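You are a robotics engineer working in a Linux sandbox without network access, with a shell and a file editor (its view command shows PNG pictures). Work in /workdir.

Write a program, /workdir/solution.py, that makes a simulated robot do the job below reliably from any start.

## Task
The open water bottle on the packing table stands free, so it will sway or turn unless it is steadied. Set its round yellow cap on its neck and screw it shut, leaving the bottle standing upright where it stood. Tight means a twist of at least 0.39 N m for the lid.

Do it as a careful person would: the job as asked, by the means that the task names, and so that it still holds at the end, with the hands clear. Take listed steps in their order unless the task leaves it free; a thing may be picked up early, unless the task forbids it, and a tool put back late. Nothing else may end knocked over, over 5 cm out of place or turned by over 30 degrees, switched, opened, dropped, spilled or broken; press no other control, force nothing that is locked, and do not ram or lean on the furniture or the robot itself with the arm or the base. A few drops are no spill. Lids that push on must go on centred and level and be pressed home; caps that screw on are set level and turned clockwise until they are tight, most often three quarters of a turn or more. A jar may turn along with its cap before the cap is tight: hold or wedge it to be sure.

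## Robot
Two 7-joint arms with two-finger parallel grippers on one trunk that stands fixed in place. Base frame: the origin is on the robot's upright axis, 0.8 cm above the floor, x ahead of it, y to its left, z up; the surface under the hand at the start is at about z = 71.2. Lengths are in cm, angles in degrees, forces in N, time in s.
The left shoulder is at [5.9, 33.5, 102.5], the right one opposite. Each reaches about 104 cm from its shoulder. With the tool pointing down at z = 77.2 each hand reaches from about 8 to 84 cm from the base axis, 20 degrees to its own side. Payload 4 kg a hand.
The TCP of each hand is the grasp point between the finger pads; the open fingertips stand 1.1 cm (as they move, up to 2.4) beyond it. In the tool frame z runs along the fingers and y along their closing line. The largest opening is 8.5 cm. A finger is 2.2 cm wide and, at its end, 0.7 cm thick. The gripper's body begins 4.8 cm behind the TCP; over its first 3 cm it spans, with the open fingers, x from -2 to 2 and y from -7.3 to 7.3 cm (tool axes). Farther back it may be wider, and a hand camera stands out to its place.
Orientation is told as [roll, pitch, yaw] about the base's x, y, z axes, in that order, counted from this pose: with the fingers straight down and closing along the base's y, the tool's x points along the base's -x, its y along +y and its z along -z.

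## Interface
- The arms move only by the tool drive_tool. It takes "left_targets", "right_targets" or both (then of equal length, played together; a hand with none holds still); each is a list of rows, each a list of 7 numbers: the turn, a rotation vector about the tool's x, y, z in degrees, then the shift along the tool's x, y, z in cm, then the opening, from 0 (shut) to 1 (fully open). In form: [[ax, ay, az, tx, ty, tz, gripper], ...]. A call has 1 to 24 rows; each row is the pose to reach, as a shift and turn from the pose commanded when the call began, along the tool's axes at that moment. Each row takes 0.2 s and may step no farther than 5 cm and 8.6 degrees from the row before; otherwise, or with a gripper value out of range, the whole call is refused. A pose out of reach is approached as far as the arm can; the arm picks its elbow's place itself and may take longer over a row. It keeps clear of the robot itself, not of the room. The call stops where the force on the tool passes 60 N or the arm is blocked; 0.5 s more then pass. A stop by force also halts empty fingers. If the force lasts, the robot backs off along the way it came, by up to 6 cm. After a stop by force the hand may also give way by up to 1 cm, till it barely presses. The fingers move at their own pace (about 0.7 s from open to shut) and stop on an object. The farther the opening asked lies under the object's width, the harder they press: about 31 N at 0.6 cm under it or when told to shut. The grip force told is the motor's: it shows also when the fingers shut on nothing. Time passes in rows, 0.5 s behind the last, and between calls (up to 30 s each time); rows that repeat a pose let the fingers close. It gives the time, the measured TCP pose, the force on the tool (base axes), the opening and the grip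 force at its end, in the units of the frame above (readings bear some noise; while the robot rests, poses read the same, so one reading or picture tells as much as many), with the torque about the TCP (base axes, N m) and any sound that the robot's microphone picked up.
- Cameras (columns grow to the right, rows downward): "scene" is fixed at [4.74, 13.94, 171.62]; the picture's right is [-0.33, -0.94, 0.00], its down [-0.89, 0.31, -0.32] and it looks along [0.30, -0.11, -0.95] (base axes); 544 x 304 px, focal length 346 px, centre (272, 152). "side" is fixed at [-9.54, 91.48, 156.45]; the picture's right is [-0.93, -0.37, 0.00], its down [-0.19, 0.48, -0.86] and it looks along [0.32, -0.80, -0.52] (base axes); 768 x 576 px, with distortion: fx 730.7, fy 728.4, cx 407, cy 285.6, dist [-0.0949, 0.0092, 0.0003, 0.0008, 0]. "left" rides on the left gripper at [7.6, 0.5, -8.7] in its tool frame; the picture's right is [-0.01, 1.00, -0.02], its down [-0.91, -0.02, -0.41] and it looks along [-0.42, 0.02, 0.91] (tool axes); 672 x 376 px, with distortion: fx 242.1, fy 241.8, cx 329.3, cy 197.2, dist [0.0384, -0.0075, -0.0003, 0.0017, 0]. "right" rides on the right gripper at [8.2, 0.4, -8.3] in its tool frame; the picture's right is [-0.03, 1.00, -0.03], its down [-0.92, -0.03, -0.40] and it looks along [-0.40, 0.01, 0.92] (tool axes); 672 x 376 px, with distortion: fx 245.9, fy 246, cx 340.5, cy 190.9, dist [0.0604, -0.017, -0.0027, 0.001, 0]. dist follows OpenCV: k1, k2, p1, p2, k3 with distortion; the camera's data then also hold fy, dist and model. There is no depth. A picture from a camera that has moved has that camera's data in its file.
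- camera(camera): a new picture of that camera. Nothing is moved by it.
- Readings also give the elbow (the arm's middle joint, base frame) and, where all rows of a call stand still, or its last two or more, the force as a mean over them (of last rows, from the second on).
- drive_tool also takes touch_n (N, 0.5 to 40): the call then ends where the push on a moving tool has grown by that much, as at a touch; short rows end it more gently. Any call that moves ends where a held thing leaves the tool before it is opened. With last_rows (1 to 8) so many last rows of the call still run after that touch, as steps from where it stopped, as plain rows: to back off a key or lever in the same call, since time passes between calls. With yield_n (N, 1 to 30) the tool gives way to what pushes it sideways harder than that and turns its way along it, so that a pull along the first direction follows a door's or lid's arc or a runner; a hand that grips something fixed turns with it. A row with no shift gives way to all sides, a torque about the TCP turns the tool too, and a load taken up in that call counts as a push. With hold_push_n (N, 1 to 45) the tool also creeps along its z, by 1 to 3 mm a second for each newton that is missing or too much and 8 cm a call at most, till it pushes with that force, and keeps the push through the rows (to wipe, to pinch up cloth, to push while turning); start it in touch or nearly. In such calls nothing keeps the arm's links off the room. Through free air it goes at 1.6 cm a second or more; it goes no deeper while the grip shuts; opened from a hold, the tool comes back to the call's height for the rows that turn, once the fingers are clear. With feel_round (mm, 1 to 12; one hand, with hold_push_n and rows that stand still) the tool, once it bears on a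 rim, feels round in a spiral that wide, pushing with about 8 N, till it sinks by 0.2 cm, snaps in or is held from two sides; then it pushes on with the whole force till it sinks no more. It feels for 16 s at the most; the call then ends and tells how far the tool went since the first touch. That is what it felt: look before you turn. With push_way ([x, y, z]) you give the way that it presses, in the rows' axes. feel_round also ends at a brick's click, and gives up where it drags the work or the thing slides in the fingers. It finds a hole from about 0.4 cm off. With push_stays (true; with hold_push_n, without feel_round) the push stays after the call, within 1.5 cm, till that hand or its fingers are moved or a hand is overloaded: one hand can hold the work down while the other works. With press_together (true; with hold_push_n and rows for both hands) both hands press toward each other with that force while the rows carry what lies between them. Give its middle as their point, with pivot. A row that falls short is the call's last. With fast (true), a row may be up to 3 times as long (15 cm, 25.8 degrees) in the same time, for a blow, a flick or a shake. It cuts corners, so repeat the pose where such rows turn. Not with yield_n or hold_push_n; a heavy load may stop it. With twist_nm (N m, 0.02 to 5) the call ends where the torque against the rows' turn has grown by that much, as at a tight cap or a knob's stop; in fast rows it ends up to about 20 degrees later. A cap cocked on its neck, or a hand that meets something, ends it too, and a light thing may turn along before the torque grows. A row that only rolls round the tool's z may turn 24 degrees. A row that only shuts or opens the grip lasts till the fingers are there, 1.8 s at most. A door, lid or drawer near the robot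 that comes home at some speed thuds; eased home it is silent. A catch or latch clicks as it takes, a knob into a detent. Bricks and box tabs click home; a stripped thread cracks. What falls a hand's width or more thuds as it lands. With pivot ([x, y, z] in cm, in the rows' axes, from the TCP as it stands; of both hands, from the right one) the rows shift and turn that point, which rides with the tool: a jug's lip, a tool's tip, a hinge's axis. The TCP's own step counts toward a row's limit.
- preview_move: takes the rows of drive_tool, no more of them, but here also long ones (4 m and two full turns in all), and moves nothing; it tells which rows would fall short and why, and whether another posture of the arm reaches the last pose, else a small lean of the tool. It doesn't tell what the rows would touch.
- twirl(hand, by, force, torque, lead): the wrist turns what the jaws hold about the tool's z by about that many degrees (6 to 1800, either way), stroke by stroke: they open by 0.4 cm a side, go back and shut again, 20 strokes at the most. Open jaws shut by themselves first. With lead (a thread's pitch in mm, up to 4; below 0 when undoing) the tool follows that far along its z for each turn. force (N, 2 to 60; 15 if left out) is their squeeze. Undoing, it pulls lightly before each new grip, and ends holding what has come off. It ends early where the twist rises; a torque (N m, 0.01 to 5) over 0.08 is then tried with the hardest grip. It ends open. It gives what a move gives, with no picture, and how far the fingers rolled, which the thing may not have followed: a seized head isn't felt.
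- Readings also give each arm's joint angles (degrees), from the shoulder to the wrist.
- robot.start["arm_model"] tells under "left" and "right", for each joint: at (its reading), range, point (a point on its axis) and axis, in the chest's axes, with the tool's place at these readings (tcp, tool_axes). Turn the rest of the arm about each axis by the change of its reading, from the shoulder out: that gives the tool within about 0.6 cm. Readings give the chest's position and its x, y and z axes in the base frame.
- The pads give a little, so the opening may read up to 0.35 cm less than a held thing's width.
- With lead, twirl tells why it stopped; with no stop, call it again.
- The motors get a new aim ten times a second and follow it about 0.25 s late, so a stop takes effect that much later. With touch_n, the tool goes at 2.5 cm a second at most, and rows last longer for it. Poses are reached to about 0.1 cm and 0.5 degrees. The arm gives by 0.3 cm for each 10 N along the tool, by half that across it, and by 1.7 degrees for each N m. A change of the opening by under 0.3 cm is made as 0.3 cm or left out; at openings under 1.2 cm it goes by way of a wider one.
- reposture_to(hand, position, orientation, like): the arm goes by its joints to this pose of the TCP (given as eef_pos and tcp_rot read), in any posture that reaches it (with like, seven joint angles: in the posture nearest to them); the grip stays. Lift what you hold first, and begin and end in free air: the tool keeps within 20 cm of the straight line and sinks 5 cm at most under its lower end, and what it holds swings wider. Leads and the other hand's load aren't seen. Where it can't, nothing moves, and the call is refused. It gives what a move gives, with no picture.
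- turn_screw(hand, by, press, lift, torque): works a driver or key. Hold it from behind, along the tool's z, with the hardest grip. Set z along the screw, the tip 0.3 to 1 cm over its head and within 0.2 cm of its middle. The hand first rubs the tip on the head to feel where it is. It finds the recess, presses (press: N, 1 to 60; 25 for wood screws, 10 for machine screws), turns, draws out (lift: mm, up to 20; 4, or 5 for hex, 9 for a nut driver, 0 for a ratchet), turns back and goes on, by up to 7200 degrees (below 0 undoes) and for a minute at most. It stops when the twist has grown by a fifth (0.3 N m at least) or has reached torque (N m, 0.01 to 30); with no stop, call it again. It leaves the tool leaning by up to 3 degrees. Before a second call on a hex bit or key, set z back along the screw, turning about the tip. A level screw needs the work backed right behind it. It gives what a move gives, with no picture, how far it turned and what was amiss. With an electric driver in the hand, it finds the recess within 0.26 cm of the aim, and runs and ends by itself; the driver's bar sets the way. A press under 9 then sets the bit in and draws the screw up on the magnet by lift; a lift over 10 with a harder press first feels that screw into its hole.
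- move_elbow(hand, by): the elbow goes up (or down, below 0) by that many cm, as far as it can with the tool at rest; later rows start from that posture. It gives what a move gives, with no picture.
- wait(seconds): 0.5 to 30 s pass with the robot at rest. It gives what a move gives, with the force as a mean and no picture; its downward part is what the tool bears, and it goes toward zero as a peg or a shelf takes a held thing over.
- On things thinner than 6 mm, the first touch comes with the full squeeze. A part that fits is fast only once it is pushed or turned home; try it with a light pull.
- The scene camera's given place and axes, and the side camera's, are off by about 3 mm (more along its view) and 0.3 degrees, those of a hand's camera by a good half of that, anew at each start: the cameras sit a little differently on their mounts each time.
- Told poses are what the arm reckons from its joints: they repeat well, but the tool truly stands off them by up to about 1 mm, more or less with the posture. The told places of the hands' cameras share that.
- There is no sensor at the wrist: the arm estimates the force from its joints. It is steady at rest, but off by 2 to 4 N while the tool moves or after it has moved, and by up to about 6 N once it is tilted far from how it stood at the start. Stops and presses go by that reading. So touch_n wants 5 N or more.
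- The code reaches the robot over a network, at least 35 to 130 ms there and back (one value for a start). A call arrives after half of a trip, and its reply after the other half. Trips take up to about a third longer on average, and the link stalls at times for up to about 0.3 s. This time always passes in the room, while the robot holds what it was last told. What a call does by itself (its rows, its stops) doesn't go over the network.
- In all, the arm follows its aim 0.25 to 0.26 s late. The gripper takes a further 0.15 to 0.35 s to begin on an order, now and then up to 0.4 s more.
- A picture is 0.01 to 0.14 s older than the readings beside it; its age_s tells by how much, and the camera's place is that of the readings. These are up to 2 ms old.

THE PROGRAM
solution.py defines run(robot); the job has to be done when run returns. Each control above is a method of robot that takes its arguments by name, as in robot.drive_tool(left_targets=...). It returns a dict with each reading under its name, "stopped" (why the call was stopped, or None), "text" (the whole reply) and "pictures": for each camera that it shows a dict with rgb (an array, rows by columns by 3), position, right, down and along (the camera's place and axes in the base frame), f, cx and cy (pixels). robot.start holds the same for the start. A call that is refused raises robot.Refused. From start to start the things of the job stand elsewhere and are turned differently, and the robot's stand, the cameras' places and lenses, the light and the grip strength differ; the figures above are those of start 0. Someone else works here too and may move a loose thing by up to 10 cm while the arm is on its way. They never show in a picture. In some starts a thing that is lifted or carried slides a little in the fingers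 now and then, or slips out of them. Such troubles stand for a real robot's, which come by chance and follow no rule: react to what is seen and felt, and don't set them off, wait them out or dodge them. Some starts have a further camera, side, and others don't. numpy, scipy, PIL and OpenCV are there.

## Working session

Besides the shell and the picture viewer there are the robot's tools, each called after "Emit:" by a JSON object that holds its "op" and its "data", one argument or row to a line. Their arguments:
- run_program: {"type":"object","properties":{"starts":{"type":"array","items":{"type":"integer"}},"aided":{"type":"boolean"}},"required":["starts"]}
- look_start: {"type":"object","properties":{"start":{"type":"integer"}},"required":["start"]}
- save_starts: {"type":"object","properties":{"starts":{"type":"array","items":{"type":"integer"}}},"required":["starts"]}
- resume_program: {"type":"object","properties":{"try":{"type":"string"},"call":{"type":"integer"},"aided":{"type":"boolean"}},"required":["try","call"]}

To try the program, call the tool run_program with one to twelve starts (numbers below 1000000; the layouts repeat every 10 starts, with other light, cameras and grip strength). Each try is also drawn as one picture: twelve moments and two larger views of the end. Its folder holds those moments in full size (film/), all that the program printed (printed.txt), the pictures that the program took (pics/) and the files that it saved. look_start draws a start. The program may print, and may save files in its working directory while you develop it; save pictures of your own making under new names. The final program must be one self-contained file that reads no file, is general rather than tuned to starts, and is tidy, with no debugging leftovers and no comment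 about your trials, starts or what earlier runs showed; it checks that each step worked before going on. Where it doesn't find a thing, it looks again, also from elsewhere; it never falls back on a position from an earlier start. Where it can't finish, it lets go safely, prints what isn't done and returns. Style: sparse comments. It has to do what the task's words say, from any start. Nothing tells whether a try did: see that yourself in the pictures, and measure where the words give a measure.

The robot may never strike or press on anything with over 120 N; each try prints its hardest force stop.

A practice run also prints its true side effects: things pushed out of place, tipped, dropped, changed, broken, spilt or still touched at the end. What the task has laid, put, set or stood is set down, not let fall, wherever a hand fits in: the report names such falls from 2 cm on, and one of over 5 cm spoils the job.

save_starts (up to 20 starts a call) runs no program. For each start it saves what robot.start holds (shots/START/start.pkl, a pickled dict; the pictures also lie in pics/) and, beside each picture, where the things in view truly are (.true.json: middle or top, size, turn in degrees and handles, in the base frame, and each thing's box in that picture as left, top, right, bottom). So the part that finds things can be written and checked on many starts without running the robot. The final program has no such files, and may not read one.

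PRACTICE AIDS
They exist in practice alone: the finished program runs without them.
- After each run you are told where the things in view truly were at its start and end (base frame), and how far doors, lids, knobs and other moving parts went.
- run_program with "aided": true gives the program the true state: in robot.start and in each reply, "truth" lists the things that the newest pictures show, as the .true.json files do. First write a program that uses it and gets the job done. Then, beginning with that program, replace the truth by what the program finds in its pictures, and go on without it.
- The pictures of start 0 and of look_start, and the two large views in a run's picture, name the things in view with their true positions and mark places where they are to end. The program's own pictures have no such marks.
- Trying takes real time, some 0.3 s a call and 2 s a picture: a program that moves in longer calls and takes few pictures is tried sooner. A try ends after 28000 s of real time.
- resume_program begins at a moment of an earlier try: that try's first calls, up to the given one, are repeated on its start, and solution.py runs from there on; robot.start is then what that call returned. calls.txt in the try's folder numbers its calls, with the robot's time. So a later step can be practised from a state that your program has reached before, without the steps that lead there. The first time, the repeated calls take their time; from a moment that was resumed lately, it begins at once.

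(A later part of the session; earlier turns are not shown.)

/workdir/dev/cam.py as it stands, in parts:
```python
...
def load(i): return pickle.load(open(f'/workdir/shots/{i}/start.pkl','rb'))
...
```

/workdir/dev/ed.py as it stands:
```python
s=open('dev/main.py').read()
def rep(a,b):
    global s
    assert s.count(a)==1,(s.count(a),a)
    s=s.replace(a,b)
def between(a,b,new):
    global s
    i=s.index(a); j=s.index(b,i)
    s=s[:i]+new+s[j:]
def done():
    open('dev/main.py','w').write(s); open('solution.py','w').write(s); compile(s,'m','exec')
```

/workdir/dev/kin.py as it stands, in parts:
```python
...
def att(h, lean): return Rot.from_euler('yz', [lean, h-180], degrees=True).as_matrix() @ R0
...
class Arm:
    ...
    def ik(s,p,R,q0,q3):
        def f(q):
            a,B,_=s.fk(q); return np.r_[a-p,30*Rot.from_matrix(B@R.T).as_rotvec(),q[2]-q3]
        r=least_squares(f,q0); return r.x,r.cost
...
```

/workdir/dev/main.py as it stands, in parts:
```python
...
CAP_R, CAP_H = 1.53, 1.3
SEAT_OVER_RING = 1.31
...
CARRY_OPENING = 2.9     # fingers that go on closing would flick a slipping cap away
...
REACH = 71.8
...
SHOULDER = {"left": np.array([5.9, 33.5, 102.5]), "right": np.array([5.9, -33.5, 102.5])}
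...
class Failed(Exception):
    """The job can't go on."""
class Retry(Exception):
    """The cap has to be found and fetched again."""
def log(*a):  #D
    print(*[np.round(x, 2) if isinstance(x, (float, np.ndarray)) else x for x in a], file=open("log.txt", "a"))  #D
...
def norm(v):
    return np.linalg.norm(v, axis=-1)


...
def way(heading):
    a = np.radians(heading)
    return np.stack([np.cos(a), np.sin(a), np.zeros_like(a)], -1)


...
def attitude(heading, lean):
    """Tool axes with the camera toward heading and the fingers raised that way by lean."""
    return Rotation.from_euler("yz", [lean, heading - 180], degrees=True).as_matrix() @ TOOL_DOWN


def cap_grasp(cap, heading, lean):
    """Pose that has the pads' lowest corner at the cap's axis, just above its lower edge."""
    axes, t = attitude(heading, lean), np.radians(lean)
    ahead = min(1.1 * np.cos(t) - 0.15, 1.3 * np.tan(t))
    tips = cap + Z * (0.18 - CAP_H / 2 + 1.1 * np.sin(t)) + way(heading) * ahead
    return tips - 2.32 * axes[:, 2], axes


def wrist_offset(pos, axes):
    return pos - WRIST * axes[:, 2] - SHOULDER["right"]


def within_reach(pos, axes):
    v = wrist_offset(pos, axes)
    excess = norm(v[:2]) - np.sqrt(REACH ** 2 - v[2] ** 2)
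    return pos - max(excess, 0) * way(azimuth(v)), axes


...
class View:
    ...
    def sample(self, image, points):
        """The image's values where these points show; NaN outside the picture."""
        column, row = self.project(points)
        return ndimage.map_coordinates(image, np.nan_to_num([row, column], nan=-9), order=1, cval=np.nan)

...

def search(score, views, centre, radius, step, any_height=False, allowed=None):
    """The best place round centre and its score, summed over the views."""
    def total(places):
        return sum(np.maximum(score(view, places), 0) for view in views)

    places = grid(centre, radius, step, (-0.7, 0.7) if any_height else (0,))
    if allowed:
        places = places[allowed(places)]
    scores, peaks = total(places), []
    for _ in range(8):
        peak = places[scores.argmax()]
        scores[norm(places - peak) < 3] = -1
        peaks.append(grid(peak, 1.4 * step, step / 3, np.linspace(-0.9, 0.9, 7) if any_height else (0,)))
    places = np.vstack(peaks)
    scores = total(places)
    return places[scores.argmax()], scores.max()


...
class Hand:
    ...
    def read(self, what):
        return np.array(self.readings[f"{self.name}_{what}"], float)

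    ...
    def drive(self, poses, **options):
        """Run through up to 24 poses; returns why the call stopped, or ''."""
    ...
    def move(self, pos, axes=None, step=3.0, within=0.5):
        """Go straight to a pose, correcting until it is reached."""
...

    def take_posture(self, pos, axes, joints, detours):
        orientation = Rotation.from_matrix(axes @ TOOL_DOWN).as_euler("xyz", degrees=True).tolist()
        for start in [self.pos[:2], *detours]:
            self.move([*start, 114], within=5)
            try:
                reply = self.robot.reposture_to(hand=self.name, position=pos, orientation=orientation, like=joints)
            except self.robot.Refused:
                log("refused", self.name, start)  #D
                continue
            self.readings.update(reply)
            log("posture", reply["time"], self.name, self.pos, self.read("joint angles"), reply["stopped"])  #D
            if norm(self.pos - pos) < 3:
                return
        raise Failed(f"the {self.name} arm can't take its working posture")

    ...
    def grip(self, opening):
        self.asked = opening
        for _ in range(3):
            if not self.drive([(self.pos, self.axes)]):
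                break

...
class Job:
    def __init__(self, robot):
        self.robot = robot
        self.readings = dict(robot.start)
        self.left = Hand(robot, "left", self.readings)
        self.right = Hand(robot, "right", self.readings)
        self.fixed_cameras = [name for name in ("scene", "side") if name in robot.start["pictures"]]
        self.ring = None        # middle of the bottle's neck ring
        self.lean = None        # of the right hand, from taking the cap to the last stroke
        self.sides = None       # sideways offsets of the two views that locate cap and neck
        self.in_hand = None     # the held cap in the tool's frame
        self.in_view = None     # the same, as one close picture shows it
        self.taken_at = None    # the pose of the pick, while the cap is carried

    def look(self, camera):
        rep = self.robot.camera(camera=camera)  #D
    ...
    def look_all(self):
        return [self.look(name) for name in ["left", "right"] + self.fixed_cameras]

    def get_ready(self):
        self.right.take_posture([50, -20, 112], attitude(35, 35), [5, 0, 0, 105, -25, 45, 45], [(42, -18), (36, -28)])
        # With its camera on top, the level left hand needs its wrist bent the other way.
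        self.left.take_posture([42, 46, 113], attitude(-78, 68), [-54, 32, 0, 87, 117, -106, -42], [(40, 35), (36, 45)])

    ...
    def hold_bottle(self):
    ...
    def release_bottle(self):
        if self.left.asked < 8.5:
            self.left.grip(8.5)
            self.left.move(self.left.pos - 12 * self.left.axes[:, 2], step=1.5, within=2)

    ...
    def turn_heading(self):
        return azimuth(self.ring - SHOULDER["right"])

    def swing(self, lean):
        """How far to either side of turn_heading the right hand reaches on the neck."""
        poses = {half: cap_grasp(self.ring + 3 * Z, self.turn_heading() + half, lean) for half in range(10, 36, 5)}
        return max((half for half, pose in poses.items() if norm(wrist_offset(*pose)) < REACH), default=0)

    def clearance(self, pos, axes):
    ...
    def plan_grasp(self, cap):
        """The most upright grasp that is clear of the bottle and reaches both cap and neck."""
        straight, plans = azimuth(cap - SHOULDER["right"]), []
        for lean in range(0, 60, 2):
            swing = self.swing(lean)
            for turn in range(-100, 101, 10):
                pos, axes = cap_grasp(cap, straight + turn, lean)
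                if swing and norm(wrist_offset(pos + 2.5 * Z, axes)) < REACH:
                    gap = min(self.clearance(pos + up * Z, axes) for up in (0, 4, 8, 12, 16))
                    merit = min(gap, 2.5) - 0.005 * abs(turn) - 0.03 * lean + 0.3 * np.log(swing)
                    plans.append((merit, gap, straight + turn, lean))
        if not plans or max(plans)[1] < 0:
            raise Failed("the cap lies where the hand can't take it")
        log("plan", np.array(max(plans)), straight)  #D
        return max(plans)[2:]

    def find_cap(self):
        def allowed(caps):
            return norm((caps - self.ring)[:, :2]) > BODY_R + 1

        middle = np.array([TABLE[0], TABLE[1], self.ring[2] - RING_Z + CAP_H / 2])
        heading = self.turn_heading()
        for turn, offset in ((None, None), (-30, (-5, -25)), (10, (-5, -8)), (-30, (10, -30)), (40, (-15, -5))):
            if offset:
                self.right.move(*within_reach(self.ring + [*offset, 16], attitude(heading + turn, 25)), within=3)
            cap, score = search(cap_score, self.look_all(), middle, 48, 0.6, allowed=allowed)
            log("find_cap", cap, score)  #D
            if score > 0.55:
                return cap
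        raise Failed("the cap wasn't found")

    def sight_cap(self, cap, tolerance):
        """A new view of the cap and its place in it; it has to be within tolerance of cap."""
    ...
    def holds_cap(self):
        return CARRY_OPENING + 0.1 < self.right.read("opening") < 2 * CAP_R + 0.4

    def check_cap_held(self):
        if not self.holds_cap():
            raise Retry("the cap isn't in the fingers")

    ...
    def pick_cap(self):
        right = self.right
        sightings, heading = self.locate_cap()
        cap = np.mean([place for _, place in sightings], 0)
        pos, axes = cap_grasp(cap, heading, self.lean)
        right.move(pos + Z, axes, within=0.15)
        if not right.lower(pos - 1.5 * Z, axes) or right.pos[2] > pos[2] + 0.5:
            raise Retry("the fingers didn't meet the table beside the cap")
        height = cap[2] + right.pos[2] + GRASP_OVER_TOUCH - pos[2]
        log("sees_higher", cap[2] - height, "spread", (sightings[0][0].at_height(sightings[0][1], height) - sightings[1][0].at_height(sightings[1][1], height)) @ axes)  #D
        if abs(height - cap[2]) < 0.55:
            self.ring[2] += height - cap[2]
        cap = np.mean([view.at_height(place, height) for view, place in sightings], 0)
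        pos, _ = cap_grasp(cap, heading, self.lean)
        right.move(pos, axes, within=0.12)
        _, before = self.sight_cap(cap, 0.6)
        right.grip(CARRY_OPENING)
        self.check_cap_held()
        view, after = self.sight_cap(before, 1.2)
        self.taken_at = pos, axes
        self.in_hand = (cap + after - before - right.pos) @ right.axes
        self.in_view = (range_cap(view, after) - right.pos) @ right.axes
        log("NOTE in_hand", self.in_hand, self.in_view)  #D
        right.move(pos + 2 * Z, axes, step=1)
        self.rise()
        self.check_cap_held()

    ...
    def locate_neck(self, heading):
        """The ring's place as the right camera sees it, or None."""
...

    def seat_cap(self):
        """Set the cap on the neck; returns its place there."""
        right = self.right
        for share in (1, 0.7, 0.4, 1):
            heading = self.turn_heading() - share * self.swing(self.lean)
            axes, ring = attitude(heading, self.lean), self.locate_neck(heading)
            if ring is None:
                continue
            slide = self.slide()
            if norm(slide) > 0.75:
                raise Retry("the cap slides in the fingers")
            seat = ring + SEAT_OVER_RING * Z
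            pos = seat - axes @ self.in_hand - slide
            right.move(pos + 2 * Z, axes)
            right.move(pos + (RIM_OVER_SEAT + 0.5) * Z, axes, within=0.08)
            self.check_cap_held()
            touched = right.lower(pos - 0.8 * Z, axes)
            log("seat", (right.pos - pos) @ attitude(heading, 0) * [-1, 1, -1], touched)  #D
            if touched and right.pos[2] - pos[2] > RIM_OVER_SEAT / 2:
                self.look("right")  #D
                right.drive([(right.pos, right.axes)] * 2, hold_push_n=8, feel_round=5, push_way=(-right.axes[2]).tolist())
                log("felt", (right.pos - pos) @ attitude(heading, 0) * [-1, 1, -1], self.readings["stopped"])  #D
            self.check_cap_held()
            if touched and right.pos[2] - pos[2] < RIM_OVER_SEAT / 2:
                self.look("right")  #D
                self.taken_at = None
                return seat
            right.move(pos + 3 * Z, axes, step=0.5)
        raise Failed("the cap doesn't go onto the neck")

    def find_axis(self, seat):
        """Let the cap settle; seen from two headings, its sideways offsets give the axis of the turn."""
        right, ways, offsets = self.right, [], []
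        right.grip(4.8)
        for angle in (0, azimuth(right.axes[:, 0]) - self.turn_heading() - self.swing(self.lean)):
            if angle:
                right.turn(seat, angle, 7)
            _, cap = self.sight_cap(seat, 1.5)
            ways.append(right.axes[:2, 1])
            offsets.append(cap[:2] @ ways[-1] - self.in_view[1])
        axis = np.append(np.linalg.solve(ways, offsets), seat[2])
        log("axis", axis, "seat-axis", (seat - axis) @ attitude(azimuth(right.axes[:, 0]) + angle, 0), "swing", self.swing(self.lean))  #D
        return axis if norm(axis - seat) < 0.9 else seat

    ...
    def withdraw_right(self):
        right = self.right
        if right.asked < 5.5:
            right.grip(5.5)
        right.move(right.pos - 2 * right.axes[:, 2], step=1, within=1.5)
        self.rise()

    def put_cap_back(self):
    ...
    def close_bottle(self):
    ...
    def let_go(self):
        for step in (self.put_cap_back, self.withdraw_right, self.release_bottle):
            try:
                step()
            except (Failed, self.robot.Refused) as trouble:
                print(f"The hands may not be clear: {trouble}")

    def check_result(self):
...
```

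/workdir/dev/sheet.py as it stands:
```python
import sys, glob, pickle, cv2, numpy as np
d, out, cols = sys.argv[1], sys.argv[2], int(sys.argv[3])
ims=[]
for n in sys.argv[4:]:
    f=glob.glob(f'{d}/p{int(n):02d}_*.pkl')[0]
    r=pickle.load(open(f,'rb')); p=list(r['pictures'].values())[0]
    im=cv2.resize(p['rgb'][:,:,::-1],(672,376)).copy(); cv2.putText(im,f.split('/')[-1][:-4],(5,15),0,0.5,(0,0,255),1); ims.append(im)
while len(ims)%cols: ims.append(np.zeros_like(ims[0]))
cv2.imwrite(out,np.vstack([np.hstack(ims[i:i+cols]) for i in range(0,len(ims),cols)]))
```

Emit:
{"op": "run_program", "data": {
  "starts": [3,5,7,9,13,17,10,14],
  "aided": true
}}

```text
start 3: the program ran to its end; ended at 190 s after 176 calls; force stops 0; side effects: water bottle is still touched; water bottle/cap was dropped, not set down; picture: runs/042_start3/film.png
truly, at the start (base frame, cm): water bottle middle [53.8, 15.4, 81.7], turned -174.0 degrees; storage box rear latch middle [79.3, 16.3, 85.1], turned to 92.0 degrees (shut 0.0, open 120.0); sponge middle [69.1, 29.5, 72.7]; cotton swab middle [84.1, 27.5, 76.1], turned 121.0 degrees
truly, at the end (base frame, cm): water bottle middle [53.8, 15.4, 81.7], turned -174.0 degrees; lid middle [52.8, 11.5, 72.7], turned 173.0 degrees; sponge middle [69.1, 29.5, 72.7]; storage box rear latch middle [79.3, 16.3, 85.1], turned to 92.0 degrees (shut 0.0, open 120.0); spare zip bag middle [77.1, 6.6, 71.2]; spare zip bag middle [77.6, 7.1, 71.4]; spare zip bag middle [77.1, 5.8, 71.2]; spare zip bag middle [77.3, 6.1, 71.4]; spare zip bag middle [77.5, 6.5, 71.3]; spare zip bag middle [77.5, 6.2, 71.1]; cotton swab middle [81.5, 28.1, 73.1], turned 111.0 degrees; cotton swab middle [82.3, 27.5, 73.9], turned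 113.0 degrees; cotton swab middle [82.7, 27.6, 72.9], turned 93.0 degrees; cotton swab middle [84.1, 27.5, 76.1], turned 121.0 degrees; cotton swab middle [84.5, 26.3, 75.2], turned -69.0 degrees; cotton swab middle [84.7, 25.7, 74.3], turned 123.0 degrees
truly, parts that move: storage box rear latch turns from 0 (shut) to 120 (open) degrees: 92 at the start, 92 to 92 on the way, 92 at the end

start 5: the program ran to its end; ended at 196 s after 182 calls; force stops 0; side effects: water bottle is still touched; water bottle/cap was dropped, not set down; picture: runs/042_start5/film.png
truly, at the start (base frame, cm): water bottle middle [74.5, 14.9, 81.9], turned -31.0 degrees
truly, at the end (base frame, cm): water bottle middle [74.6, 14.9, 81.9], turned -31.0 degrees; sponge middle [85.1, 19.7, 72.9]; lid middle [77.7, -3.3, 71.9], turned 7.0 degrees; storage box rear latch middle [94.0, 3.6, 85.2], turned to 92.0 degrees (shut 0.0, open 120.0); cotton swab middle [98.0, 14.8, 73.3], turned 102.0 degrees; cotton swab middle [98.7, 14.2, 74.1], turned 104.0 degrees; cotton swab middle [99.1, 14.2, 73.0], turned 84.0 degrees; cotton swab middle [100.5, 13.9, 76.2], turned 112.0 degrees; cotton swab middle [100.7, 12.7, 75.4], turned -78.0 degrees; cotton swab middle [100.3, 14.5, 73.6], turned 105.0 degrees; cotton swab middle [100.3, 14.6, 72.9], turned -103.0 degrees; cotton swab middle [100.1, 17.3, 72.6], turned 163.0 degrees; cotton swab middle [100.1, 15.3, 72.2], turned 87.0 degrees; cotton swab middle [100.8, 12.0, 74.5], turned 113.0 degrees; cotton swab middle [101.5, 12.2, 76.0], turned 87.0 degrees; cotton swab middle [101.4, 11.6, 75.4], turned 111.0 degrees
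truly, parts that move: storage box rear latch turns from 0 (shut) to 120 (open) degrees: 92 at the start, 92 to 92 on the way, 92 at the end

start 7: the program ran to its end; ended at 196 s after 185 calls; force stops 0; side effects: water bottle is still touched; water bottle/cap was dropped, not set down; picture: runs/042_start7/film.png
truly, at the start (base frame, cm): water bottle middle [72.1, 8.0, 82.2], turned -121.0 degrees
truly, at the end (base frame, cm): water bottle middle [72.2, 8.0, 82.2], turned -120.0 degrees; lid middle [62.7, -4.9, 72.2], turned -16.0 degrees; spare zip bag middle [88.5, 5.0, 71.7]; spare zip bag middle [88.8, 5.8, 71.9]; spare zip bag middle [88.6, 5.2, 71.8]; spare zip bag middle [88.7, 5.9, 71.7]; spare zip bag middle [89.0, 5.6, 71.8]; spare zip bag middle [89.1, 5.5, 71.6]; storage box rear latch middle [91.9, 16.4, 85.5], turned to 92.0 degrees (shut 0.0, open 120.0); sponge middle [81.5, 31.1, 73.2]; cotton swab middle [99.8, 18.0, 74.6], turned 107.0 degrees; cotton swab middle [98.6, 20.0, 73.2], turned 116.0 degrees; cotton swab middle [100.3, 18.3, 74.8], turned 150.0 degrees; cotton swab middle [99.8, 19.4, 74.1], turned 83.0 degrees; cotton swab middle [99.2, 22.4, 76.4], turned 159.0 degrees; cotton swab middle [95.3, 27.5, 74.4], turned 111.0 degrees
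truly, parts that move: storage box rear latch turns from 0 (shut) to 120 (open) degrees: 92 at the start, 92 to 92 on the way, 92 at the end

start 9: the program ran to its end; ended at 192 s after 183 calls; force stops 0; side effects: water bottle/cap on the floor; water bottle is still touched; water bottle/cap was dropped, not set down; picture: runs/042_start9/film.png
truly, at the start (base frame, cm): water bottle middle [68.2, 7.2, 83.1], turned 65.0 degrees
truly, at the end (base frame, cm): water bottle middle [68.2, 7.2, 83.1], turned 66.0 degrees; spare zip bag middle [94.3, 1.7, 72.6]; spare zip bag middle [94.6, 2.6, 72.8]; spare zip bag middle [94.4, 2.7, 72.5]; spare zip bag middle [94.4, 2.0, 72.7]; spare zip bag middle [94.8, 2.4, 72.6]; spare zip bag middle [94.9, 2.3, 72.5]; storage box rear latch middle [97.3, 13.2, 86.4], turned to 92.0 degrees (shut 0.0, open 120.0); sponge middle [86.9, 30.3, 74.1]; cotton swab middle [99.5, 25.0, 74.5], turned 111.0 degrees; cotton swab middle [100.3, 24.4, 75.2], turned 113.0 degrees; cotton swab middle [100.7, 24.6, 74.2], turned 93.0 degrees; cotton swab middle [103.8, 17.1, 74.0], turned 118.0 degrees; cotton swab middle [102.5, 23.3, 76.6], turned -69.0 degrees; cotton swab middle [102.1, 24.4, 77.4], turned 121.0 degrees; cotton swab middle [105.1, 15.1, 75.4], turned 109.0 degrees
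truly, parts that move: storage box rear latch turns from 0 (shut) to 120 (open) degrees: 92 at the start, 92 to 92 on the way, 92 at the end

start 13: the program ran to its end; ended at 174 s after 169 calls; force stops 0; side effects: water bottle/cap on the floor; water bottle is still touched; water bottle/cap was dropped, not set down; picture: runs/042_start13/film.png
truly, at the start (base frame, cm): water bottle middle [53.8, 15.4, 82.4], turned -174.0 degrees; storage box rear latch middle [79.3, 16.3, 85.7], turned to 92.0 degrees (shut 0.0, open 120.0)
truly, at the end (base frame, cm): water bottle middle [53.9, 15.4, 82.4], turned -173.0 degrees; sponge middle [69.1, 29.5, 73.4]; storage box rear latch middle [79.3, 16.3, 85.7], turned to 92.0 degrees (shut 0.0, open 120.0); spare zip bag middle [76.5, 5.6, 72.1]; spare zip bag middle [76.4, 5.7, 71.8]; spare zip bag middle [76.3, 4.8, 71.9]; spare zip bag middle [76.4, 5.0, 72.0]; spare zip bag middle [76.7, 5.4, 71.9]; spare zip bag middle [76.9, 5.3, 71.8]; cotton swab middle [81.5, 28.0, 73.8], turned 111.0 degrees; cotton swab middle [82.3, 27.5, 74.5], turned 113.0 degrees; cotton swab middle [82.7, 27.6, 73.5], turned 93.0 degrees; cotton swab middle [84.1, 27.5, 76.7], turned 121.0 degrees; cotton swab middle [84.5, 26.3, 75.9], turned -69.0 degrees; cotton swab middle [84.7, 25.7, 75.0], turned 123.0 degrees; cotton swab middle [83.8, 28.0, 74.1], turned 114.0 degrees
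truly, parts that move: storage box rear latch turns from 0 (shut) to 120 (open) degrees: 92 at the start, 92 to 92 on the way, 92 at the end

start 17: the program ran to its end; ended at 103 s after 81 calls; force stops 0; side effects: water bottle is still touched; water bottle/cap was dropped, not set down; picture: runs/042_start17/film.png
truly, at the start (base frame, cm): water bottle middle [72.1, 8.0, 83.2], turned -121.0 degrees
truly, at the end (base frame, cm): water bottle middle [72.1, 7.9, 83.2], turned -121.0 degrees; lid middle [67.4, 7.4, 73.2], turned -124.0 degrees; spare zip bag middle [88.5, 5.0, 72.7]; spare zip bag middle [88.8, 5.8, 72.9]; spare zip bag middle [88.6, 5.2, 72.8]; spare zip bag middle [88.7, 5.9, 72.6]; spare zip bag middle [89.0, 5.6, 72.7]; spare zip bag middle [89.1, 5.5, 72.6]; storage box rear latch middle [91.9, 16.4, 86.5], turned to 92.0 degrees (shut 0.0, open 120.0); sponge middle [81.5, 31.1, 74.2]; cotton swab middle [99.7, 18.0, 75.5], turned 107.0 degrees; cotton swab middle [98.6, 20.0, 74.2], turned 116.0 degrees; cotton swab middle [100.3, 18.3, 75.7], turned 150.0 degrees; cotton swab middle [99.7, 19.5, 75.1], turned 83.0 degrees; cotton swab middle [99.2, 22.4, 77.3], turned 159.0 degrees; cotton swab middle [95.3, 27.5, 75.3], turned 111.0 degrees
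truly, parts that move: storage box rear latch turns from 0 (shut) to 120 (open) degrees: 92 at the start, 92 to 92 on the way, 92 at the end

start 10: the program ran to its end; ended at 89 s after 77 calls; force stops 0; side effects: water bottle is still touched; picture: runs/042_start10/film.png
truly, at the start (base frame, cm): water bottle middle [26.2, 12.2, 83.0], turned 163.0 degrees; storage box rear latch middle [55.5, 18.6, 86.4], turned to 92.0 degrees (shut 0.0, open 120.0); sponge middle [46.3, 34.1, 74.0]; cotton swab middle [61.0, 29.4, 77.4], turned 117.0 degrees; cotton swab middle [62.2, 27.9, 77.1], turned 93.0 degrees; cotton swab middle [61.3, 28.2, 76.5], turned -73.0 degrees; lid middle [45.8, -10.4, 73.0], turned 139.0 degrees; cotton swab middle [59.2, 29.5, 75.2], turned 109.0 degrees; cotton swab middle [63.0, 24.4, 77.2], turned 157.0 degrees; cotton swab middle [62.1, 27.3, 76.5], turned 116.0 degrees; cotton swab middle [58.5, 30.1, 74.5], turned 107.0 degrees; cotton swab middle [61.5, 27.6, 75.6], turned 119.0 degrees; storage box middle [71.4, 32.5, 85.0], turned 110.0 degrees; cotton swab middle [63.5, 28.6, 77.0], turned 149.0 degrees; cotton swab middle [63.7, 28.3, 76.7], turned -104.0 degrees; cotton swab middle [59.6, 29.6, 74.2], turned 89.0 degrees
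truly, at the end (base frame, cm): water bottle middle [26.3, 12.2, 83.1], turned 164.0 degrees; spare zip bag middle [51.7, 7.3, 72.5]; spare zip bag middle [52.0, 8.1, 72.8]; spare zip bag middle [51.8, 7.5, 72.7]; spare zip bag middle [51.9, 8.2, 72.5]; spare zip bag middle [52.2, 7.9, 72.6]; spare zip bag middle [52.3, 7.8, 72.4]; sponge middle [46.3, 34.1, 74.0]; cotton swab pack middle [61.4, -4.7, 76.9], turned 90.0 degrees; cotton swab pack middle [61.8, -4.4, 75.1], turned 90.0 degrees; cotton swab pack middle [63.6, -3.3, 73.3], turned 91.0 degrees; cotton swab pack middle [60.7, -11.6, 78.7], turned 90.0 degrees; cotton swab pack middle [62.8, -11.1, 76.9], turned 91.0 degrees
truly, parts that move: storage box rear latch turns from 0 (shut) to 120 (open) degrees: 92 at the start, 92 to 92 on the way, 92 at the end

start 14: the program ran to its end; ended at 185 s after 175 calls; force stops 0; side effects: water bottle is still touched; water bottle/cap was dropped, not set down; picture: runs/042_start14/film.png
truly, at the start (base frame, cm): water bottle middle [50.1, 17.3, 82.7], turned 15.0 degrees; lid middle [38.9, -13.3, 72.7], turned 33.0 degrees; storage box rear latch middle [62.8, 10.7, 86.0], turned to 92.0 degrees (shut 0.0, open 120.0)
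truly, at the end (base frame, cm): water bottle middle [50.3, 17.3, 82.7], turned 14.0 degrees; storage box rear latch middle [62.8, 10.7, 86.0], turned to 92.0 degrees (shut 0.0, open 120.0); sponge middle [57.4, 26.4, 73.7]; lid middle [48.9, 6.1, 72.7], turned -27.0 degrees; cotton swab middle [67.1, 21.8, 74.1], turned 100.0 degrees; cotton swab middle [67.8, 21.2, 74.8], turned 102.0 degrees; cotton swab middle [69.5, 20.8, 77.0], turned 111.0 degrees; cotton swab middle [68.1, 21.2, 73.8], turned 83.0 degrees; cotton swab middle [69.7, 19.6, 76.2], turned -79.0 degrees; cotton swab middle [69.8, 19.0, 75.3], turned 112.0 degrees; spare zip bag middle [58.1, 0.7, 72.4]; spare zip bag middle [58.0, 0.8, 72.1]; cotton swab middle [70.5, 19.2, 76.7], turned 86.0 degrees; cotton swab middle [70.3, 18.6, 76.2], turned 109.0 degrees; cotton swab middle [69.3, 21.4, 74.4], turned 104.0 degrees; spare zip bag middle [58.2, 0.5, 72.2]
truly, parts that move: storage box rear latch turns from 0 (shut) to 120 (open) degrees: 92 at the start, 92 to 92 on the way, 92 at the end
```

```bash
cd /workdir && cp dev/main.py solution.py; for d in runs/042*; do echo $d; grep DROP $d/log.txt; done
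```

```text
runs/042_start10
DROP 0 [33. -0. 99.] lean 0 [([31.0, 3.2, 73.0], 0)]
DROP 1 [31.  3. 91.] lean 0 []
DROP failed the right arm was stopped (stopped in row 9 (right hand): the arm was blocked (upper arm on something outside); the commanded pose is now the measured one)
runs/042_start13
DROP 0 [53.  6. 98.] lean 4 [([51.6, 6.9, 72.4], 0)]
DROP 1 [51.  7. 93.] lean 36 [([51.0, 7.5, 72.4], 180)]
DROP 2 [51.  7. 93.] lean 38 [([53.9, 4.9, 72.4], 0)]
DROP 3 [54.  5. 90.] lean 16 [([52.9, 6.2, 72.4], 0)]
DROP 4 [51.  8. 98.] lean 34 []
DROP failed the cap wasn't found
runs/042_start14
DROP 0 [41. -5. 99.] lean 2 []
DROP 1 [44.  2. 99.] lean 2 []
DROP 2 [52. -3. 99.] lean 2 [([48.3, 4.9, 72.7], 0)]
DROP 3 [48.  5. 88.] lean 2 [([48.5, 6.1, 72.7], 0)]
DROP 4 [48.  6. 91.] lean 12 [([48.9, 5.3, 72.7], 0)]
DROP 5 [49.  5. 93.] lean 2 [([48.9, 6.1, 72.7], 0)]
runs/042_start17
DROP 0 [69.  2. 99.] lean 22 [([69.7, 2.5, 73.2], 180)]
DROP 1 [67.  3. 99.] lean 56 [([67.4, 7.4, 73.2], 180)]
DROP failed the cap lies where the hand can't take it
runs/042_start3
DROP 0 [ 66. -15.  87.] lean 2 [([66.4, -14.5, 71.7], 0)]
DROP 1 [ 66. -14.  90.] lean 2 [([73.0, -5.9, 71.7], 0)]
DROP 2 [70. -7. 95.] lean 4 [([77.3, 4.7, 72.0], 180)]
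DROP 3 [68.  5. 98.] lean 18 [([69.3, 3.7, 71.7], 180)]
DROP 4 [55.  8. 97.] lean 4 [([53.3, 10.4, 71.7], 0)]
DROP 5 [53.  9. 95.] lean 58 [([52.8, 11.5, 72.7], 90)]
runs/042_start5
DROP 0 [76. -7. 98.] lean 34 []
DROP 1 [ 82. -17.  96.] lean 34 [([82.8, -16.2, 71.9], 0)]
DROP 2 [76. -3. 98.] lean 34 [([77.5, 1.4, 71.9], 0)]
DROP 3 [73.  6. 98.] lean 34 [([77.7, -1.8, 71.9], 180)]
DROP 4 [77. -2. 96.] lean 34 [([77.3, -1.0, 71.9], 0)]
DROP 5 [77. -1. 90.] lean 34 [([77.7, -3.3, 71.9], 0)]
runs/042_start7
DROP 0 [ 82. -10.  99.] lean 24 [([82.1, -7.5, 72.2], 0)]
DROP 1 [82. -7. 93.] lean 24 []
DROP 2 [76. -2. 98.] lean 24 [([74.9, -4.3, 72.2], 0)]
DROP 3 [67.  5. 98.] lean 24 [([68.1, 4.1, 72.2], 0)]
DROP 4 [66.  4. 98.] lean 58 [([60.1, -10.7, 72.2], 0)]
DROP 5 [62. -6. 98.] lean 24 [([62.7, -4.9, 72.2], 0)]
runs/042_start9
DROP 0 [75. -5. 99.] lean 26 [([73.1, -3.0, 73.1], 0)]
DROP 1 [69.  1. 99.] lean 16 []
DROP 2 [67. -1. 99.] lean 32 [([69.2, -1.7, 73.1], 180)]
DROP 3 [69. -2. 91.] lean 32 [([68.8, -1.9, 73.1], 0)]
DROP 4 [67.  1. 99.] lean 26 []
DROP failed the cap wasn't found
```

```bash
cd /workdir && grep -A40 'DROP 1' runs/042_start10/log.txt | cut -c1-200; python dev/sheet.py runs/042_start10 dev/s.png 2 $(ls runs/042_start10/p*look_all* | tail -3 | sed 's/.*\/p\([0-9]*\)_.*/\1/'); python - <<'E'
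import cv2,pickle,glob,numpy as np
f=sorted(glob.glob('/workdir/runs/040_start105/p*check_result*'))[0]
im=pickle.load(open(f,'rb'))['pictures']['left']['rgb'][:,:,::-1]
s=cv2.imread('/workdir/dev/s.png'); s[376:,672:]=im; cv2.imwrite('/workdir/dev/s.png',s)
E
```

```text
DROP 1 [31.  3. 91.] lean 0 []
pic 27 left look_all [([26.3, 12.2, 83.1], 164.0, 0)]
pic 28 right look_all [([26.3, 12.2, 83.1], 164.0, 0)]
pic 29 scene look_all [([26.3, 12.2, 83.1], 164.0, 0)]
find_cap [26.6  26.4  73.01] 0.44066876
    88.8 r [ 21.5  -11.95 107.88] e 0.76 o 5.56 0.1 [69, -22, 0, 122, 16, 62, -40] stopped in row 9 (right hand): the arm was blocked (upper arm on somet 
DROP failed the right arm was stopped (stopped in row 9 (right hand): the arm was blocked (upper arm on something outside); the commanded pose is now the measured one)
```

View /workdir/dev/s.png

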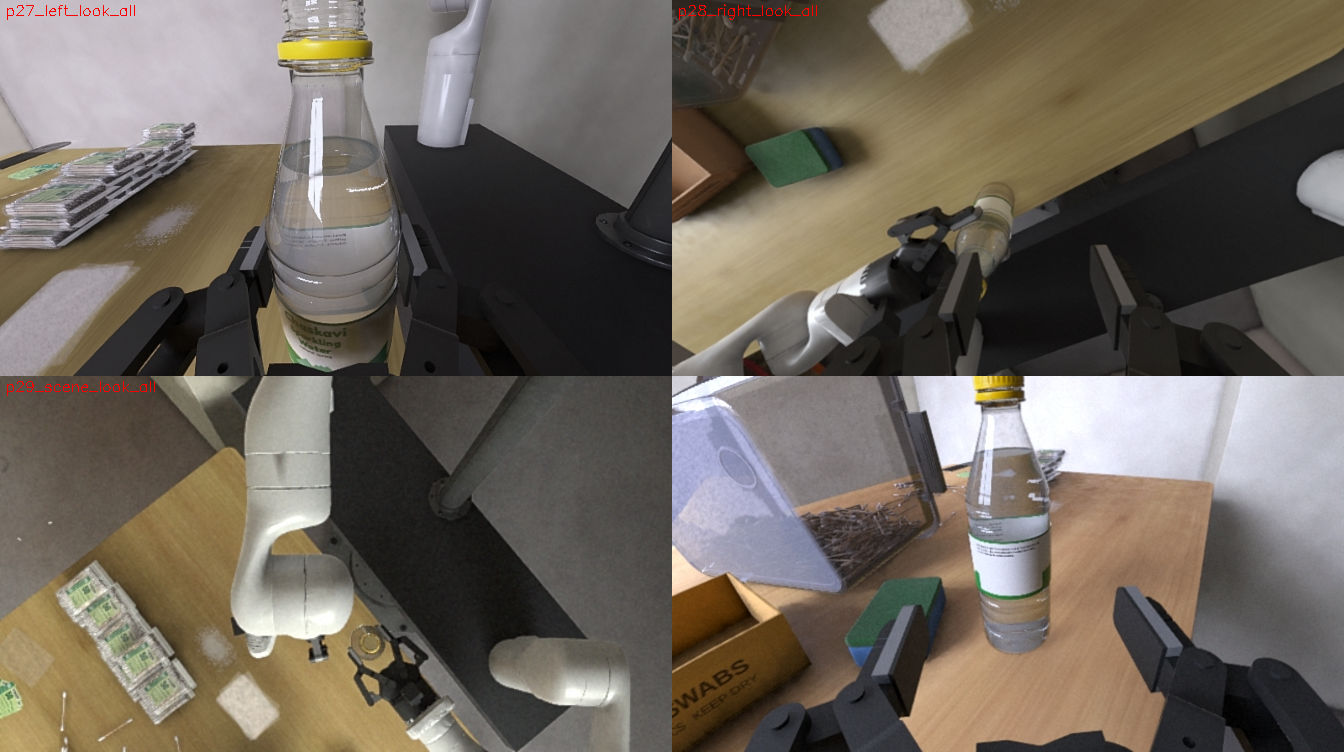

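```bash
cd /workdir && cat > dev/t12.py <<'E'
import sys; sys.path.insert(0,'dev')
from kin import *
st=pickle.load(open('shots/0/start.pkl','rb')); A=Arm(st,'right')
Bs=[(37.2,-4,0),(26.2,12.2,0),(47.7,5.2,0),(34.2,18.3,0),(50.1,17.3,2),(38.2,30,10),(68.2,7.2,26),(72.1,8,24),(74.5,14.9,34),(84.5,14.9,50)]
for *B,L in Bs:
    az=np.degrees(np.arctan2(B[1]+33.5,B[0]-6)); dist=np.hypot(B[1]+33.5,B[0]-6)
    d=np.interp(dist,[45,70,92],[68,42,30])
    q=np.array([az,40,0,70,0,70,-30.]); R=att(az-20,L); Q=[]; bad=''
    for h,lean,up in ((az+0.6*d,55,4),(az+d,90,4),(az+d,90,0),(az+d,90,14)):
        T=att(h,lean); v=Rot.from_matrix(T@R.T).as_rotvec()
        for s in np.linspace(0,1,25):
            M=Rot.from_rotvec(v*s).as_matrix()@R
            q,c=A.ik(np.array([*B,94.+up])-1.5*M[:,2],M,q,0); Q.append(q); bad+='!'*int(c>.01)
        R=T
    Q=np.array(Q); print(B,round(dist),'head',round(az+d),Q.min(0).round().astype(int),Q.max(0).round().astype(int),Q[74].round().astype(int),bad[:3])
E
python dev/t12.py
```

```text
[37.2, -4] 43 head 111 [ -3   4   0  94 -77  35 -19] [ 43  58   0 131   0 102 168] [ -2  58   0 108 -67  95 168] 
[26.2, 12.2] 50 head 129 [ 26  12   0  80 -84  32 -20] [ 66  59   0 124   0  97 164] [ 26  59   0 104 -78  94 164] 
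[47.7, 5.2] 57 head 98 [  7  19   0  63 -92  30 -19] [ 42  60   0 116   0  91 161] [  7  60   0 101 -89  90 161] 
[34.2, 18.3] 59 head 115 [ 27  21   0  57 -95  29 -20] [ 61  60   0 114   0  89 160] [ 27  60   0 100 -92  89 160] 
[50.1, 17.3] 67 head 94 [  21   29    0   27 -106   26  -20] [ 49  61   0 104   1  95 157] [  21   61    0   95 -106   83  157] 
[38.2, 30] 71 head 104 [  38   33    0   31 -111   24  -21] [ 64  62   0  99   4  86 156] [  38   62    0   91 -111   80  156] 
[68.2, 7.2] 74 head 73 [  10   36    0   54 -114   20  -29] [ 37  64   0  94  12  77 153] [  10   64    0   86 -114   77  153] 
[72.1, 8] 78 head 70 [  11   40    0   35 -117   22  -25] [ 36  65   0  87  10  73 150] [  11   65    0   81 -117   73  150] 
[74.5, 14.9] 84 head 70 [  17   47    0   34 -120   22  -29] [ 40  69   0  76  16  67 145] [  17   69    0   70 -120   67  145] 
[84.5, 14.9] 92 head 62 [  17   58    0   31 -121   24  -41] [ 38  76   0  56  30  55 137] [  17   76    0   51 -121   55  137] 
```

```bash
cd /workdir && python - <<'E'
import sys; sys.path.insert(0,'dev')
from ed import *
rep('''def within_reach(pos, axes):''','''def reaches(pos, axes):
    v = wrist_offset(pos, axes)
    return norm(v[:2]) > 25 and norm(v) < REACH


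def within_reach(pos, axes):''')
rep('''        poses = {half: cap_grasp(self.ring + 3 * Z, self.turn_heading() + half, lean) for half in range(10, 36, 5)}
        return max((half for half, pose in poses.items() if norm(wrist_offset(*pose)) < REACH), default=0)
''','''        def reached(turn):
            return reaches(*cap_grasp(self.ring + 3 * Z, self.turn_heading() + turn, lean))

        return max(filter(reached, range(10, 36, 5)), default=0) if reached(0) else 0
''')
rep("if swing and norm(wrist_offset(pos + 2.5 * Z, axes)) < REACH:","if swing and reaches(pos + 2.5 * Z, axes):")
rep('''def search(score, views''','''def is_upturned(view, cap):
    """An upturned cap shows a hollow that is darker than its rim."""
    top, outward = cap + Z * CAP_H / 2, way(np.arange(0.0, 360, 15))
    inner = view.sample(view.warm, top + outward * np.linspace(0.2, 1.0, 9)[:, None, None])
    rim = view.sample(view.warm, top + outward * np.linspace(1.2, 1.45, 4)[:, None, None]).max(0)
    log("NOTE hollow", np.percentile(inner, 25) / np.median(rim))  #D
    return np.percentile(inner, 25) < 0.7 * np.median(rim)


def search(score, views''')
rep('''    def take_posture(self''','''    def follow(self, poses):
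        for pose in poses:
            self.move(*pose, within=1)

    def take_posture(self''')
rep('''        self.taken_at = None    # the pose of the pick, while the cap is carried
''','''        self.taken_at = None    # the pose of the pick, while the cap is carried
        self.upturned = False   # the held cap's open side is up
''')
between('''        heading = self.turn_heading()
        for turn, offset in''','''            cap, score = search(cap_score, self.look_all()''','''        away = max(norm((self.ring - SHOULDER["right"])[:2]) - 8, 48)
        for turn in (None, -25, -8, -42, 5):
            if turn:
                heading = max(self.turn_heading() + turn, 0)
                lookout = SHOULDER["right"] + away * way(heading) + 6 * Z
                self.right.move(*within_reach(lookout, attitude(heading, 25)), within=3)
''')
rep('''        _, before = self.sight_cap(cap, 0.6)
''','''        view, before = self.sight_cap(cap, 0.6)
        self.upturned = is_upturned(view, before)
''')
between('''    def seat_cap(self):''','''    def find_axis''','''    def lower_onto_neck(self, pos, axes):
        """Lower the held cap toward its seated pose, feeling round if it meets the rim; True if it sank."""
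        right = self.right
        right.move(pos + 2 * Z, axes)
        right.move(pos + (RIM_OVER_SEAT + 0.5) * Z, axes, within=0.08)
        if not (self.holds_cap() and right.lower(pos - 0.8 * Z, axes)):
            return False
        log("seat", right.pos - pos, right.read("ft_force"))  #D
        if right.pos[2] - pos[2] > RIM_OVER_SEAT / 2:
            self.look("right")  #D
            right.drive([(right.pos, right.axes)] * 2, hold_push_n=8, feel_round=5, push_way=(-Z @ axes).tolist())
            log("felt", right.pos - pos, right.read("ft_force"), self.readings["stopped"])  #D
        self.look("right")  #D
        return self.holds_cap() and right.pos[2] - pos[2] < RIM_OVER_SEAT / 2

    def seat_upturned_cap(self, seat, pos, axes):
        """Rest the cap on the bottle's mouth, take it again with a level hand and roll it over."""
        right = self.right
        aside = np.interp(norm((seat - SHOULDER["right"])[:2]), (45, 70, 92), (68, 42, 30))    # for the wrist's range
        heading = self.turn_heading() + aside
        level, half, rolled = attitude(heading, 90) @ Rotation.from_rotvec(np.outer((0, 90, 180), Z), True).as_matrix()
        beside = seat - 1.5 * way(heading)
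        over, clear = beside + 5 * Z, beside + 14 * Z - 6 * way(heading)
        levelling = [(pos + 5 * Z, axes), (over, attitude(heading - 0.4 * aside, 55)), (over, level)]
        rolling = [(over, level), (clear, level), (clear, half), (clear, rolled), (over, rolled)]

        right.move(pos + 2 * Z, axes, within=0.1)
        if not (right.lower(pos, axes) and self.holds_cap()):
            raise Retry("the cap didn't come to rest on the bottle's mouth")
        right.grip(5.5)
        right.follow(levelling)
        right.move(beside + (RIM_OVER_SEAT - 0.25) * Z, level, step=1, within=0.1)
        self.look("right")  #D
        right.grip(CARRY_OPENING)
        right.follow(rolling)
        seated = self.lower_onto_neck(beside + 0.25 * Z, rolled)
        if seated:
            right.grip(5.5)
        right.follow(rolling[::-1])
        stuck = self.holds_cap()
        if stuck:
            right.lower(beside, level)
        right.grip(5.5)
        right.follow(levelling[::-1])
        if not seated:
            raise (Failed if stuck else Retry)("the cap couldn't be turned over onto the neck")
        right.move(pos, axes, step=1, within=0.15)

    def seat_cap(self):
        """Set the cap on the neck; returns its place there."""
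        for share in (1, 0.7, 0.4, 1):
            heading = self.turn_heading() - share * self.swing(self.lean)
            axes, ring = attitude(heading, self.lean), self.locate_neck(heading)
            if ring is None:
                continue
            slide = self.slide()
            if norm(slide) > 0.75:
                raise Retry("the cap slides in the fingers")
            seat = ring + SEAT_OVER_RING * Z
            pos = seat - axes @ self.in_hand - slide
            if self.upturned:
                self.seat_upturned_cap(seat, pos, axes)
            elif not self.lower_onto_neck(pos, axes):
                self.right.move(pos + 3 * Z, axes, step=0.5)
                self.check_cap_held()
                continue
            self.taken_at = None
            return seat
        raise Failed("the cap doesn't go onto the neck")

''')
rep("self.left.move(self.left.pos - 12 * self.left.axes[:, 2], step=1.5, within=2)","self.left.move(self.left.pos - 12 * self.left.axes[:, 2] + 3 * Z, step=1.5, within=2)")
done()
E
cat > dev/e10.py <<'E'


def run(robot):
    # harness: turn the cap upside down first by letting it tumble, then run the real recovery
    job = Job(robot)
    job.get_ready(); job.hold_bottle()
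    right = job.right
    job.pick_cap()
    job.upturned = True
    lower = job.lower_onto_neck
    def rest(pos, axes):
        right.move(pos + 2 * Z, axes); right.move(pos + 1.2 * Z, axes, within=0.08)
        return right.lower(pos, axes)
    # first pass: the upright cap is flipped onto the mouth, upside down
    job.lower_onto_neck = rest
    global RIM_OVER_SEAT
    keep, RIM_OVER_SEAT = RIM_OVER_SEAT, 0.5
    taken = job.taken_at
    real = right.lower
    right.lower = lambda pos, axes: real(pos - 0.5 * Z, axes)
    seat = job.seat_cap()
    RIM_OVER_SEAT, job.lower_onto_neck, right.lower = keep, lower, real
    right.move(right.pos + 0.62 * Z, within=0.1)
    job.look("right")
    right.grip(CARRY_OPENING)
    job.taken_at = taken
    job.put_cap_back(); job.withdraw_right()
    log("NOTE ---- real")
    job.close_bottle()
    job.let_go(); job.check_result()
E
cat dev/main.py dev/e10.py > solution.py
```

```text
(no output)
```

Emit:
{"op": "run_program", "data": {
  "starts": [3,10,5],
  "aided": true
}}

```text
start 3: the program ran to its end; ended at 274 s after 200 calls; force stops 0; side effects: none; picture: runs/043_start3/film.png
truly, at the start (base frame, cm): water bottle middle [53.8, 15.4, 81.7], turned -174.0 degrees; storage box rear latch middle [79.3, 16.3, 85.1], turned to 92.0 degrees (shut 0.0, open 120.0); sponge middle [69.1, 29.5, 72.7]; cotton swab middle [84.1, 27.5, 76.1], turned 121.0 degrees
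truly, at the end (base frame, cm): water bottle middle [53.8, 15.4, 81.7], turned -173.0 degrees; lid middle [53.8, 15.4, 92.1], turned -159.0 degrees; sponge middle [69.1, 29.5, 72.7]; storage box rear latch middle [79.3, 16.3, 85.1], turned to 92.0 degrees (shut 0.0, open 120.0); cotton swab middle [81.5, 28.1, 73.1], turned 111.0 degrees; cotton swab middle [82.3, 27.5, 73.9], turned 113.0 degrees; spare zip bag middle [76.5, 5.6, 71.4]; spare zip bag middle [76.4, 5.7, 71.2]; spare zip bag middle [76.3, 4.8, 71.2]; spare zip bag middle [76.4, 5.0, 71.4]; spare zip bag middle [76.7, 5.5, 71.3]; cotton swab middle [82.7, 27.6, 72.9], turned 93.0 degrees; spare zip bag middle [76.9, 5.4, 71.1]; cotton swab middle [84.1, 27.5, 76.1], turned 121.0 degrees; cotton swab middle [83.2, 30.8, 72.4], turned 172.0 degrees; cotton swab middle [83.8, 28.0, 73.4], turned 114.0 degrees
truly, parts that move: storage box rear latch turns from 0 (shut) to 120 (open) degrees: 92 at the start, 92 to 92 on the way, 92 at the end

start 10: the program crashed; ended at 129 s after 105 calls; force stops 0; side effects: water bottle is still touched; picture: runs/043_start10/film.png
truly, at the start (base frame, cm): water bottle middle [26.2, 12.2, 83.0], turned 163.0 degrees; storage box rear latch middle [55.5, 18.6, 86.4], turned to 92.0 degrees (shut 0.0, open 120.0); sponge middle [46.3, 34.1, 74.0]; cotton swab middle [61.0, 29.4, 77.4], turned 117.0 degrees; cotton swab middle [62.2, 27.9, 77.1], turned 93.0 degrees; cotton swab middle [61.3, 28.2, 76.5], turned -73.0 degrees; lid middle [45.8, -10.4, 73.0], turned 139.0 degrees; cotton swab middle [59.2, 29.5, 75.2], turned 109.0 degrees; cotton swab middle [63.0, 24.4, 77.2], turned 157.0 degrees; cotton swab middle [62.1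, 27.3, 76.5], turned 116.0 degrees; cotton swab middle [58.5, 30.1, 74.5], turned 107.0 degrees; cotton swab middle [61.5, 27.6, 75.6], turned 119.0 degrees; storage box middle [71.4, 32.5, 85.0], turned 110.0 degrees; cotton swab middle [63.5, 28.6, 77.0], turned 149.0 degrees; cotton swab middle [63.7, 28.3, 76.7], turned -104.0 degrees; cotton swab middle [59.6, 29.6, 74.2], turned 89.0 degrees
truly, at the end (base frame, cm): water bottle middle [26.3, 12.3, 83.1], turned 167.0 degrees; lid middle [26.9, 12.2, 93.4], turned 133.0 degrees; spare zip bag middle [51.7, 7.3, 72.5]; spare zip bag middle [52.0, 8.1, 72.8]; spare zip bag middle [51.8, 7.5, 72.7]; spare zip bag middle [51.9, 8.2, 72.5]; spare zip bag middle [52.2, 7.9, 72.6]; spare zip bag middle [52.3, 7.8, 72.4]; storage box rear latch middle [55.5, 18.6, 86.4], turned to 92.0 degrees (shut 0.0, open 120.0); sponge middle [46.3, 34.1, 74.0]; cotton swab middle [58.5, 30.1, 74.5], turned 107.0 degrees; cotton swab middle [59.2, 29.5, 75.2], turned 109.0 degrees; cotton swab middle [62.2, 21.9, 74.0], turned 114.0 degrees; cotton swab middle [59.6, 29.6, 74.2], turned 89.0 degrees; cotton swab middle [63.4, 19.9, 75.4], turned 105.0 degrees; cotton swab middle [61.3, 28.2, 76.5], turned -73.0 degrees
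truly, parts that move: storage box rear latch turns from 0 (shut) to 120 (open) degrees: 92 at the start, 92 to 92 on the way, 92 at the end
Traceback (most recent call last):
  File "solution.py", line 860, in run
    job.close_bottle()
    ~~~~~~~~~~~~~~~~^^
  File "solution.py", line 793, in close_bottle
    self.pick_cap()
    ~~~~~~~~~~~~~^^
  File "solution.py", line 605, in pick_cap
    sightings, heading = self.locate_cap()
                         ~~~~~~~~~~~~~~~^^
  File "solution.py", line 583, in locate_cap
    right, cap = self.right, self.find_cap()
                             ~~~~~~~~~~~~~^^
  File "solution.py", line 550, in find_cap
    raise Failed("the cap wasn't found")
<run_path>.Failed: the cap wasn't found

start 5: the program crashed; ended at 60 s after 46 calls; force stops 0; side effects: water bottle is still touched; picture: runs/043_start5/film.png
truly, at the start (base frame, cm): water bottle middle [74.5, 14.9, 81.9], turned -31.0 degrees
truly, at the end (base frame, cm): water bottle middle [74.7, 14.9, 81.9], turned -31.0 degrees; sponge middle [85.1, 19.7, 72.9]; lid middle [69.2, 0.8, 71.9], turned 24.0 degrees; storage box rear latch middle [94.0, 3.6, 85.2], turned to 92.0 degrees (shut 0.0, open 120.0); cotton swab middle [98.0, 14.8, 73.3], turned 102.0 degrees; cotton swab middle [98.7, 14.2, 74.1], turned 104.0 degrees; cotton swab middle [99.1, 14.2, 73.0], turned 84.0 degrees; cotton swab middle [100.5, 13.9, 76.2], turned 112.0 degrees; cotton swab middle [100.7, 12.7, 75.4], turned -78.0 degrees; cotton swab middle [100.3, 14.5, 73.6], turned 105.0 degrees; cotton swab middle [100.3, 14.6, 72.9], turned -103.0 degrees; cotton swab middle [100.1, 17.3, 72.6], turned 163.0 degrees; cotton swab middle [100.1, 15.3, 72.2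], turned 87.0 degrees; cotton swab middle [100.8, 12.0, 74.5], turned 113.0 degrees; cotton swab middle [101.5, 12.2, 76.0], turned 87.0 degrees; cotton swab middle [101.4, 11.6, 75.4], turned 111.0 degrees
truly, parts that move: storage box rear latch turns from 0 (shut) to 120 (open) degrees: 92 at the start, 92 to 92 on the way, 92 at the end
Traceback (most recent call last):
  File "solution.py", line 852, in run
    seat = job.seat_cap()
  File "solution.py", line 705, in seat_cap
    axes, ring = attitude(heading, self.lean), self.locate_neck(heading)
                                               ~~~~~~~~~~~~~~~~^^^^^^^^^
  File "solution.py", line 638, in locate_neck
    self.check_cap_held()
    ~~~~~~~~~~~~~~~~~~~^^
  File "solution.py", line 579, in check_cap_held
    raise Retry("the cap isn't in the fingers")
<run_path>.Retry: the cap isn't in the fingers
```

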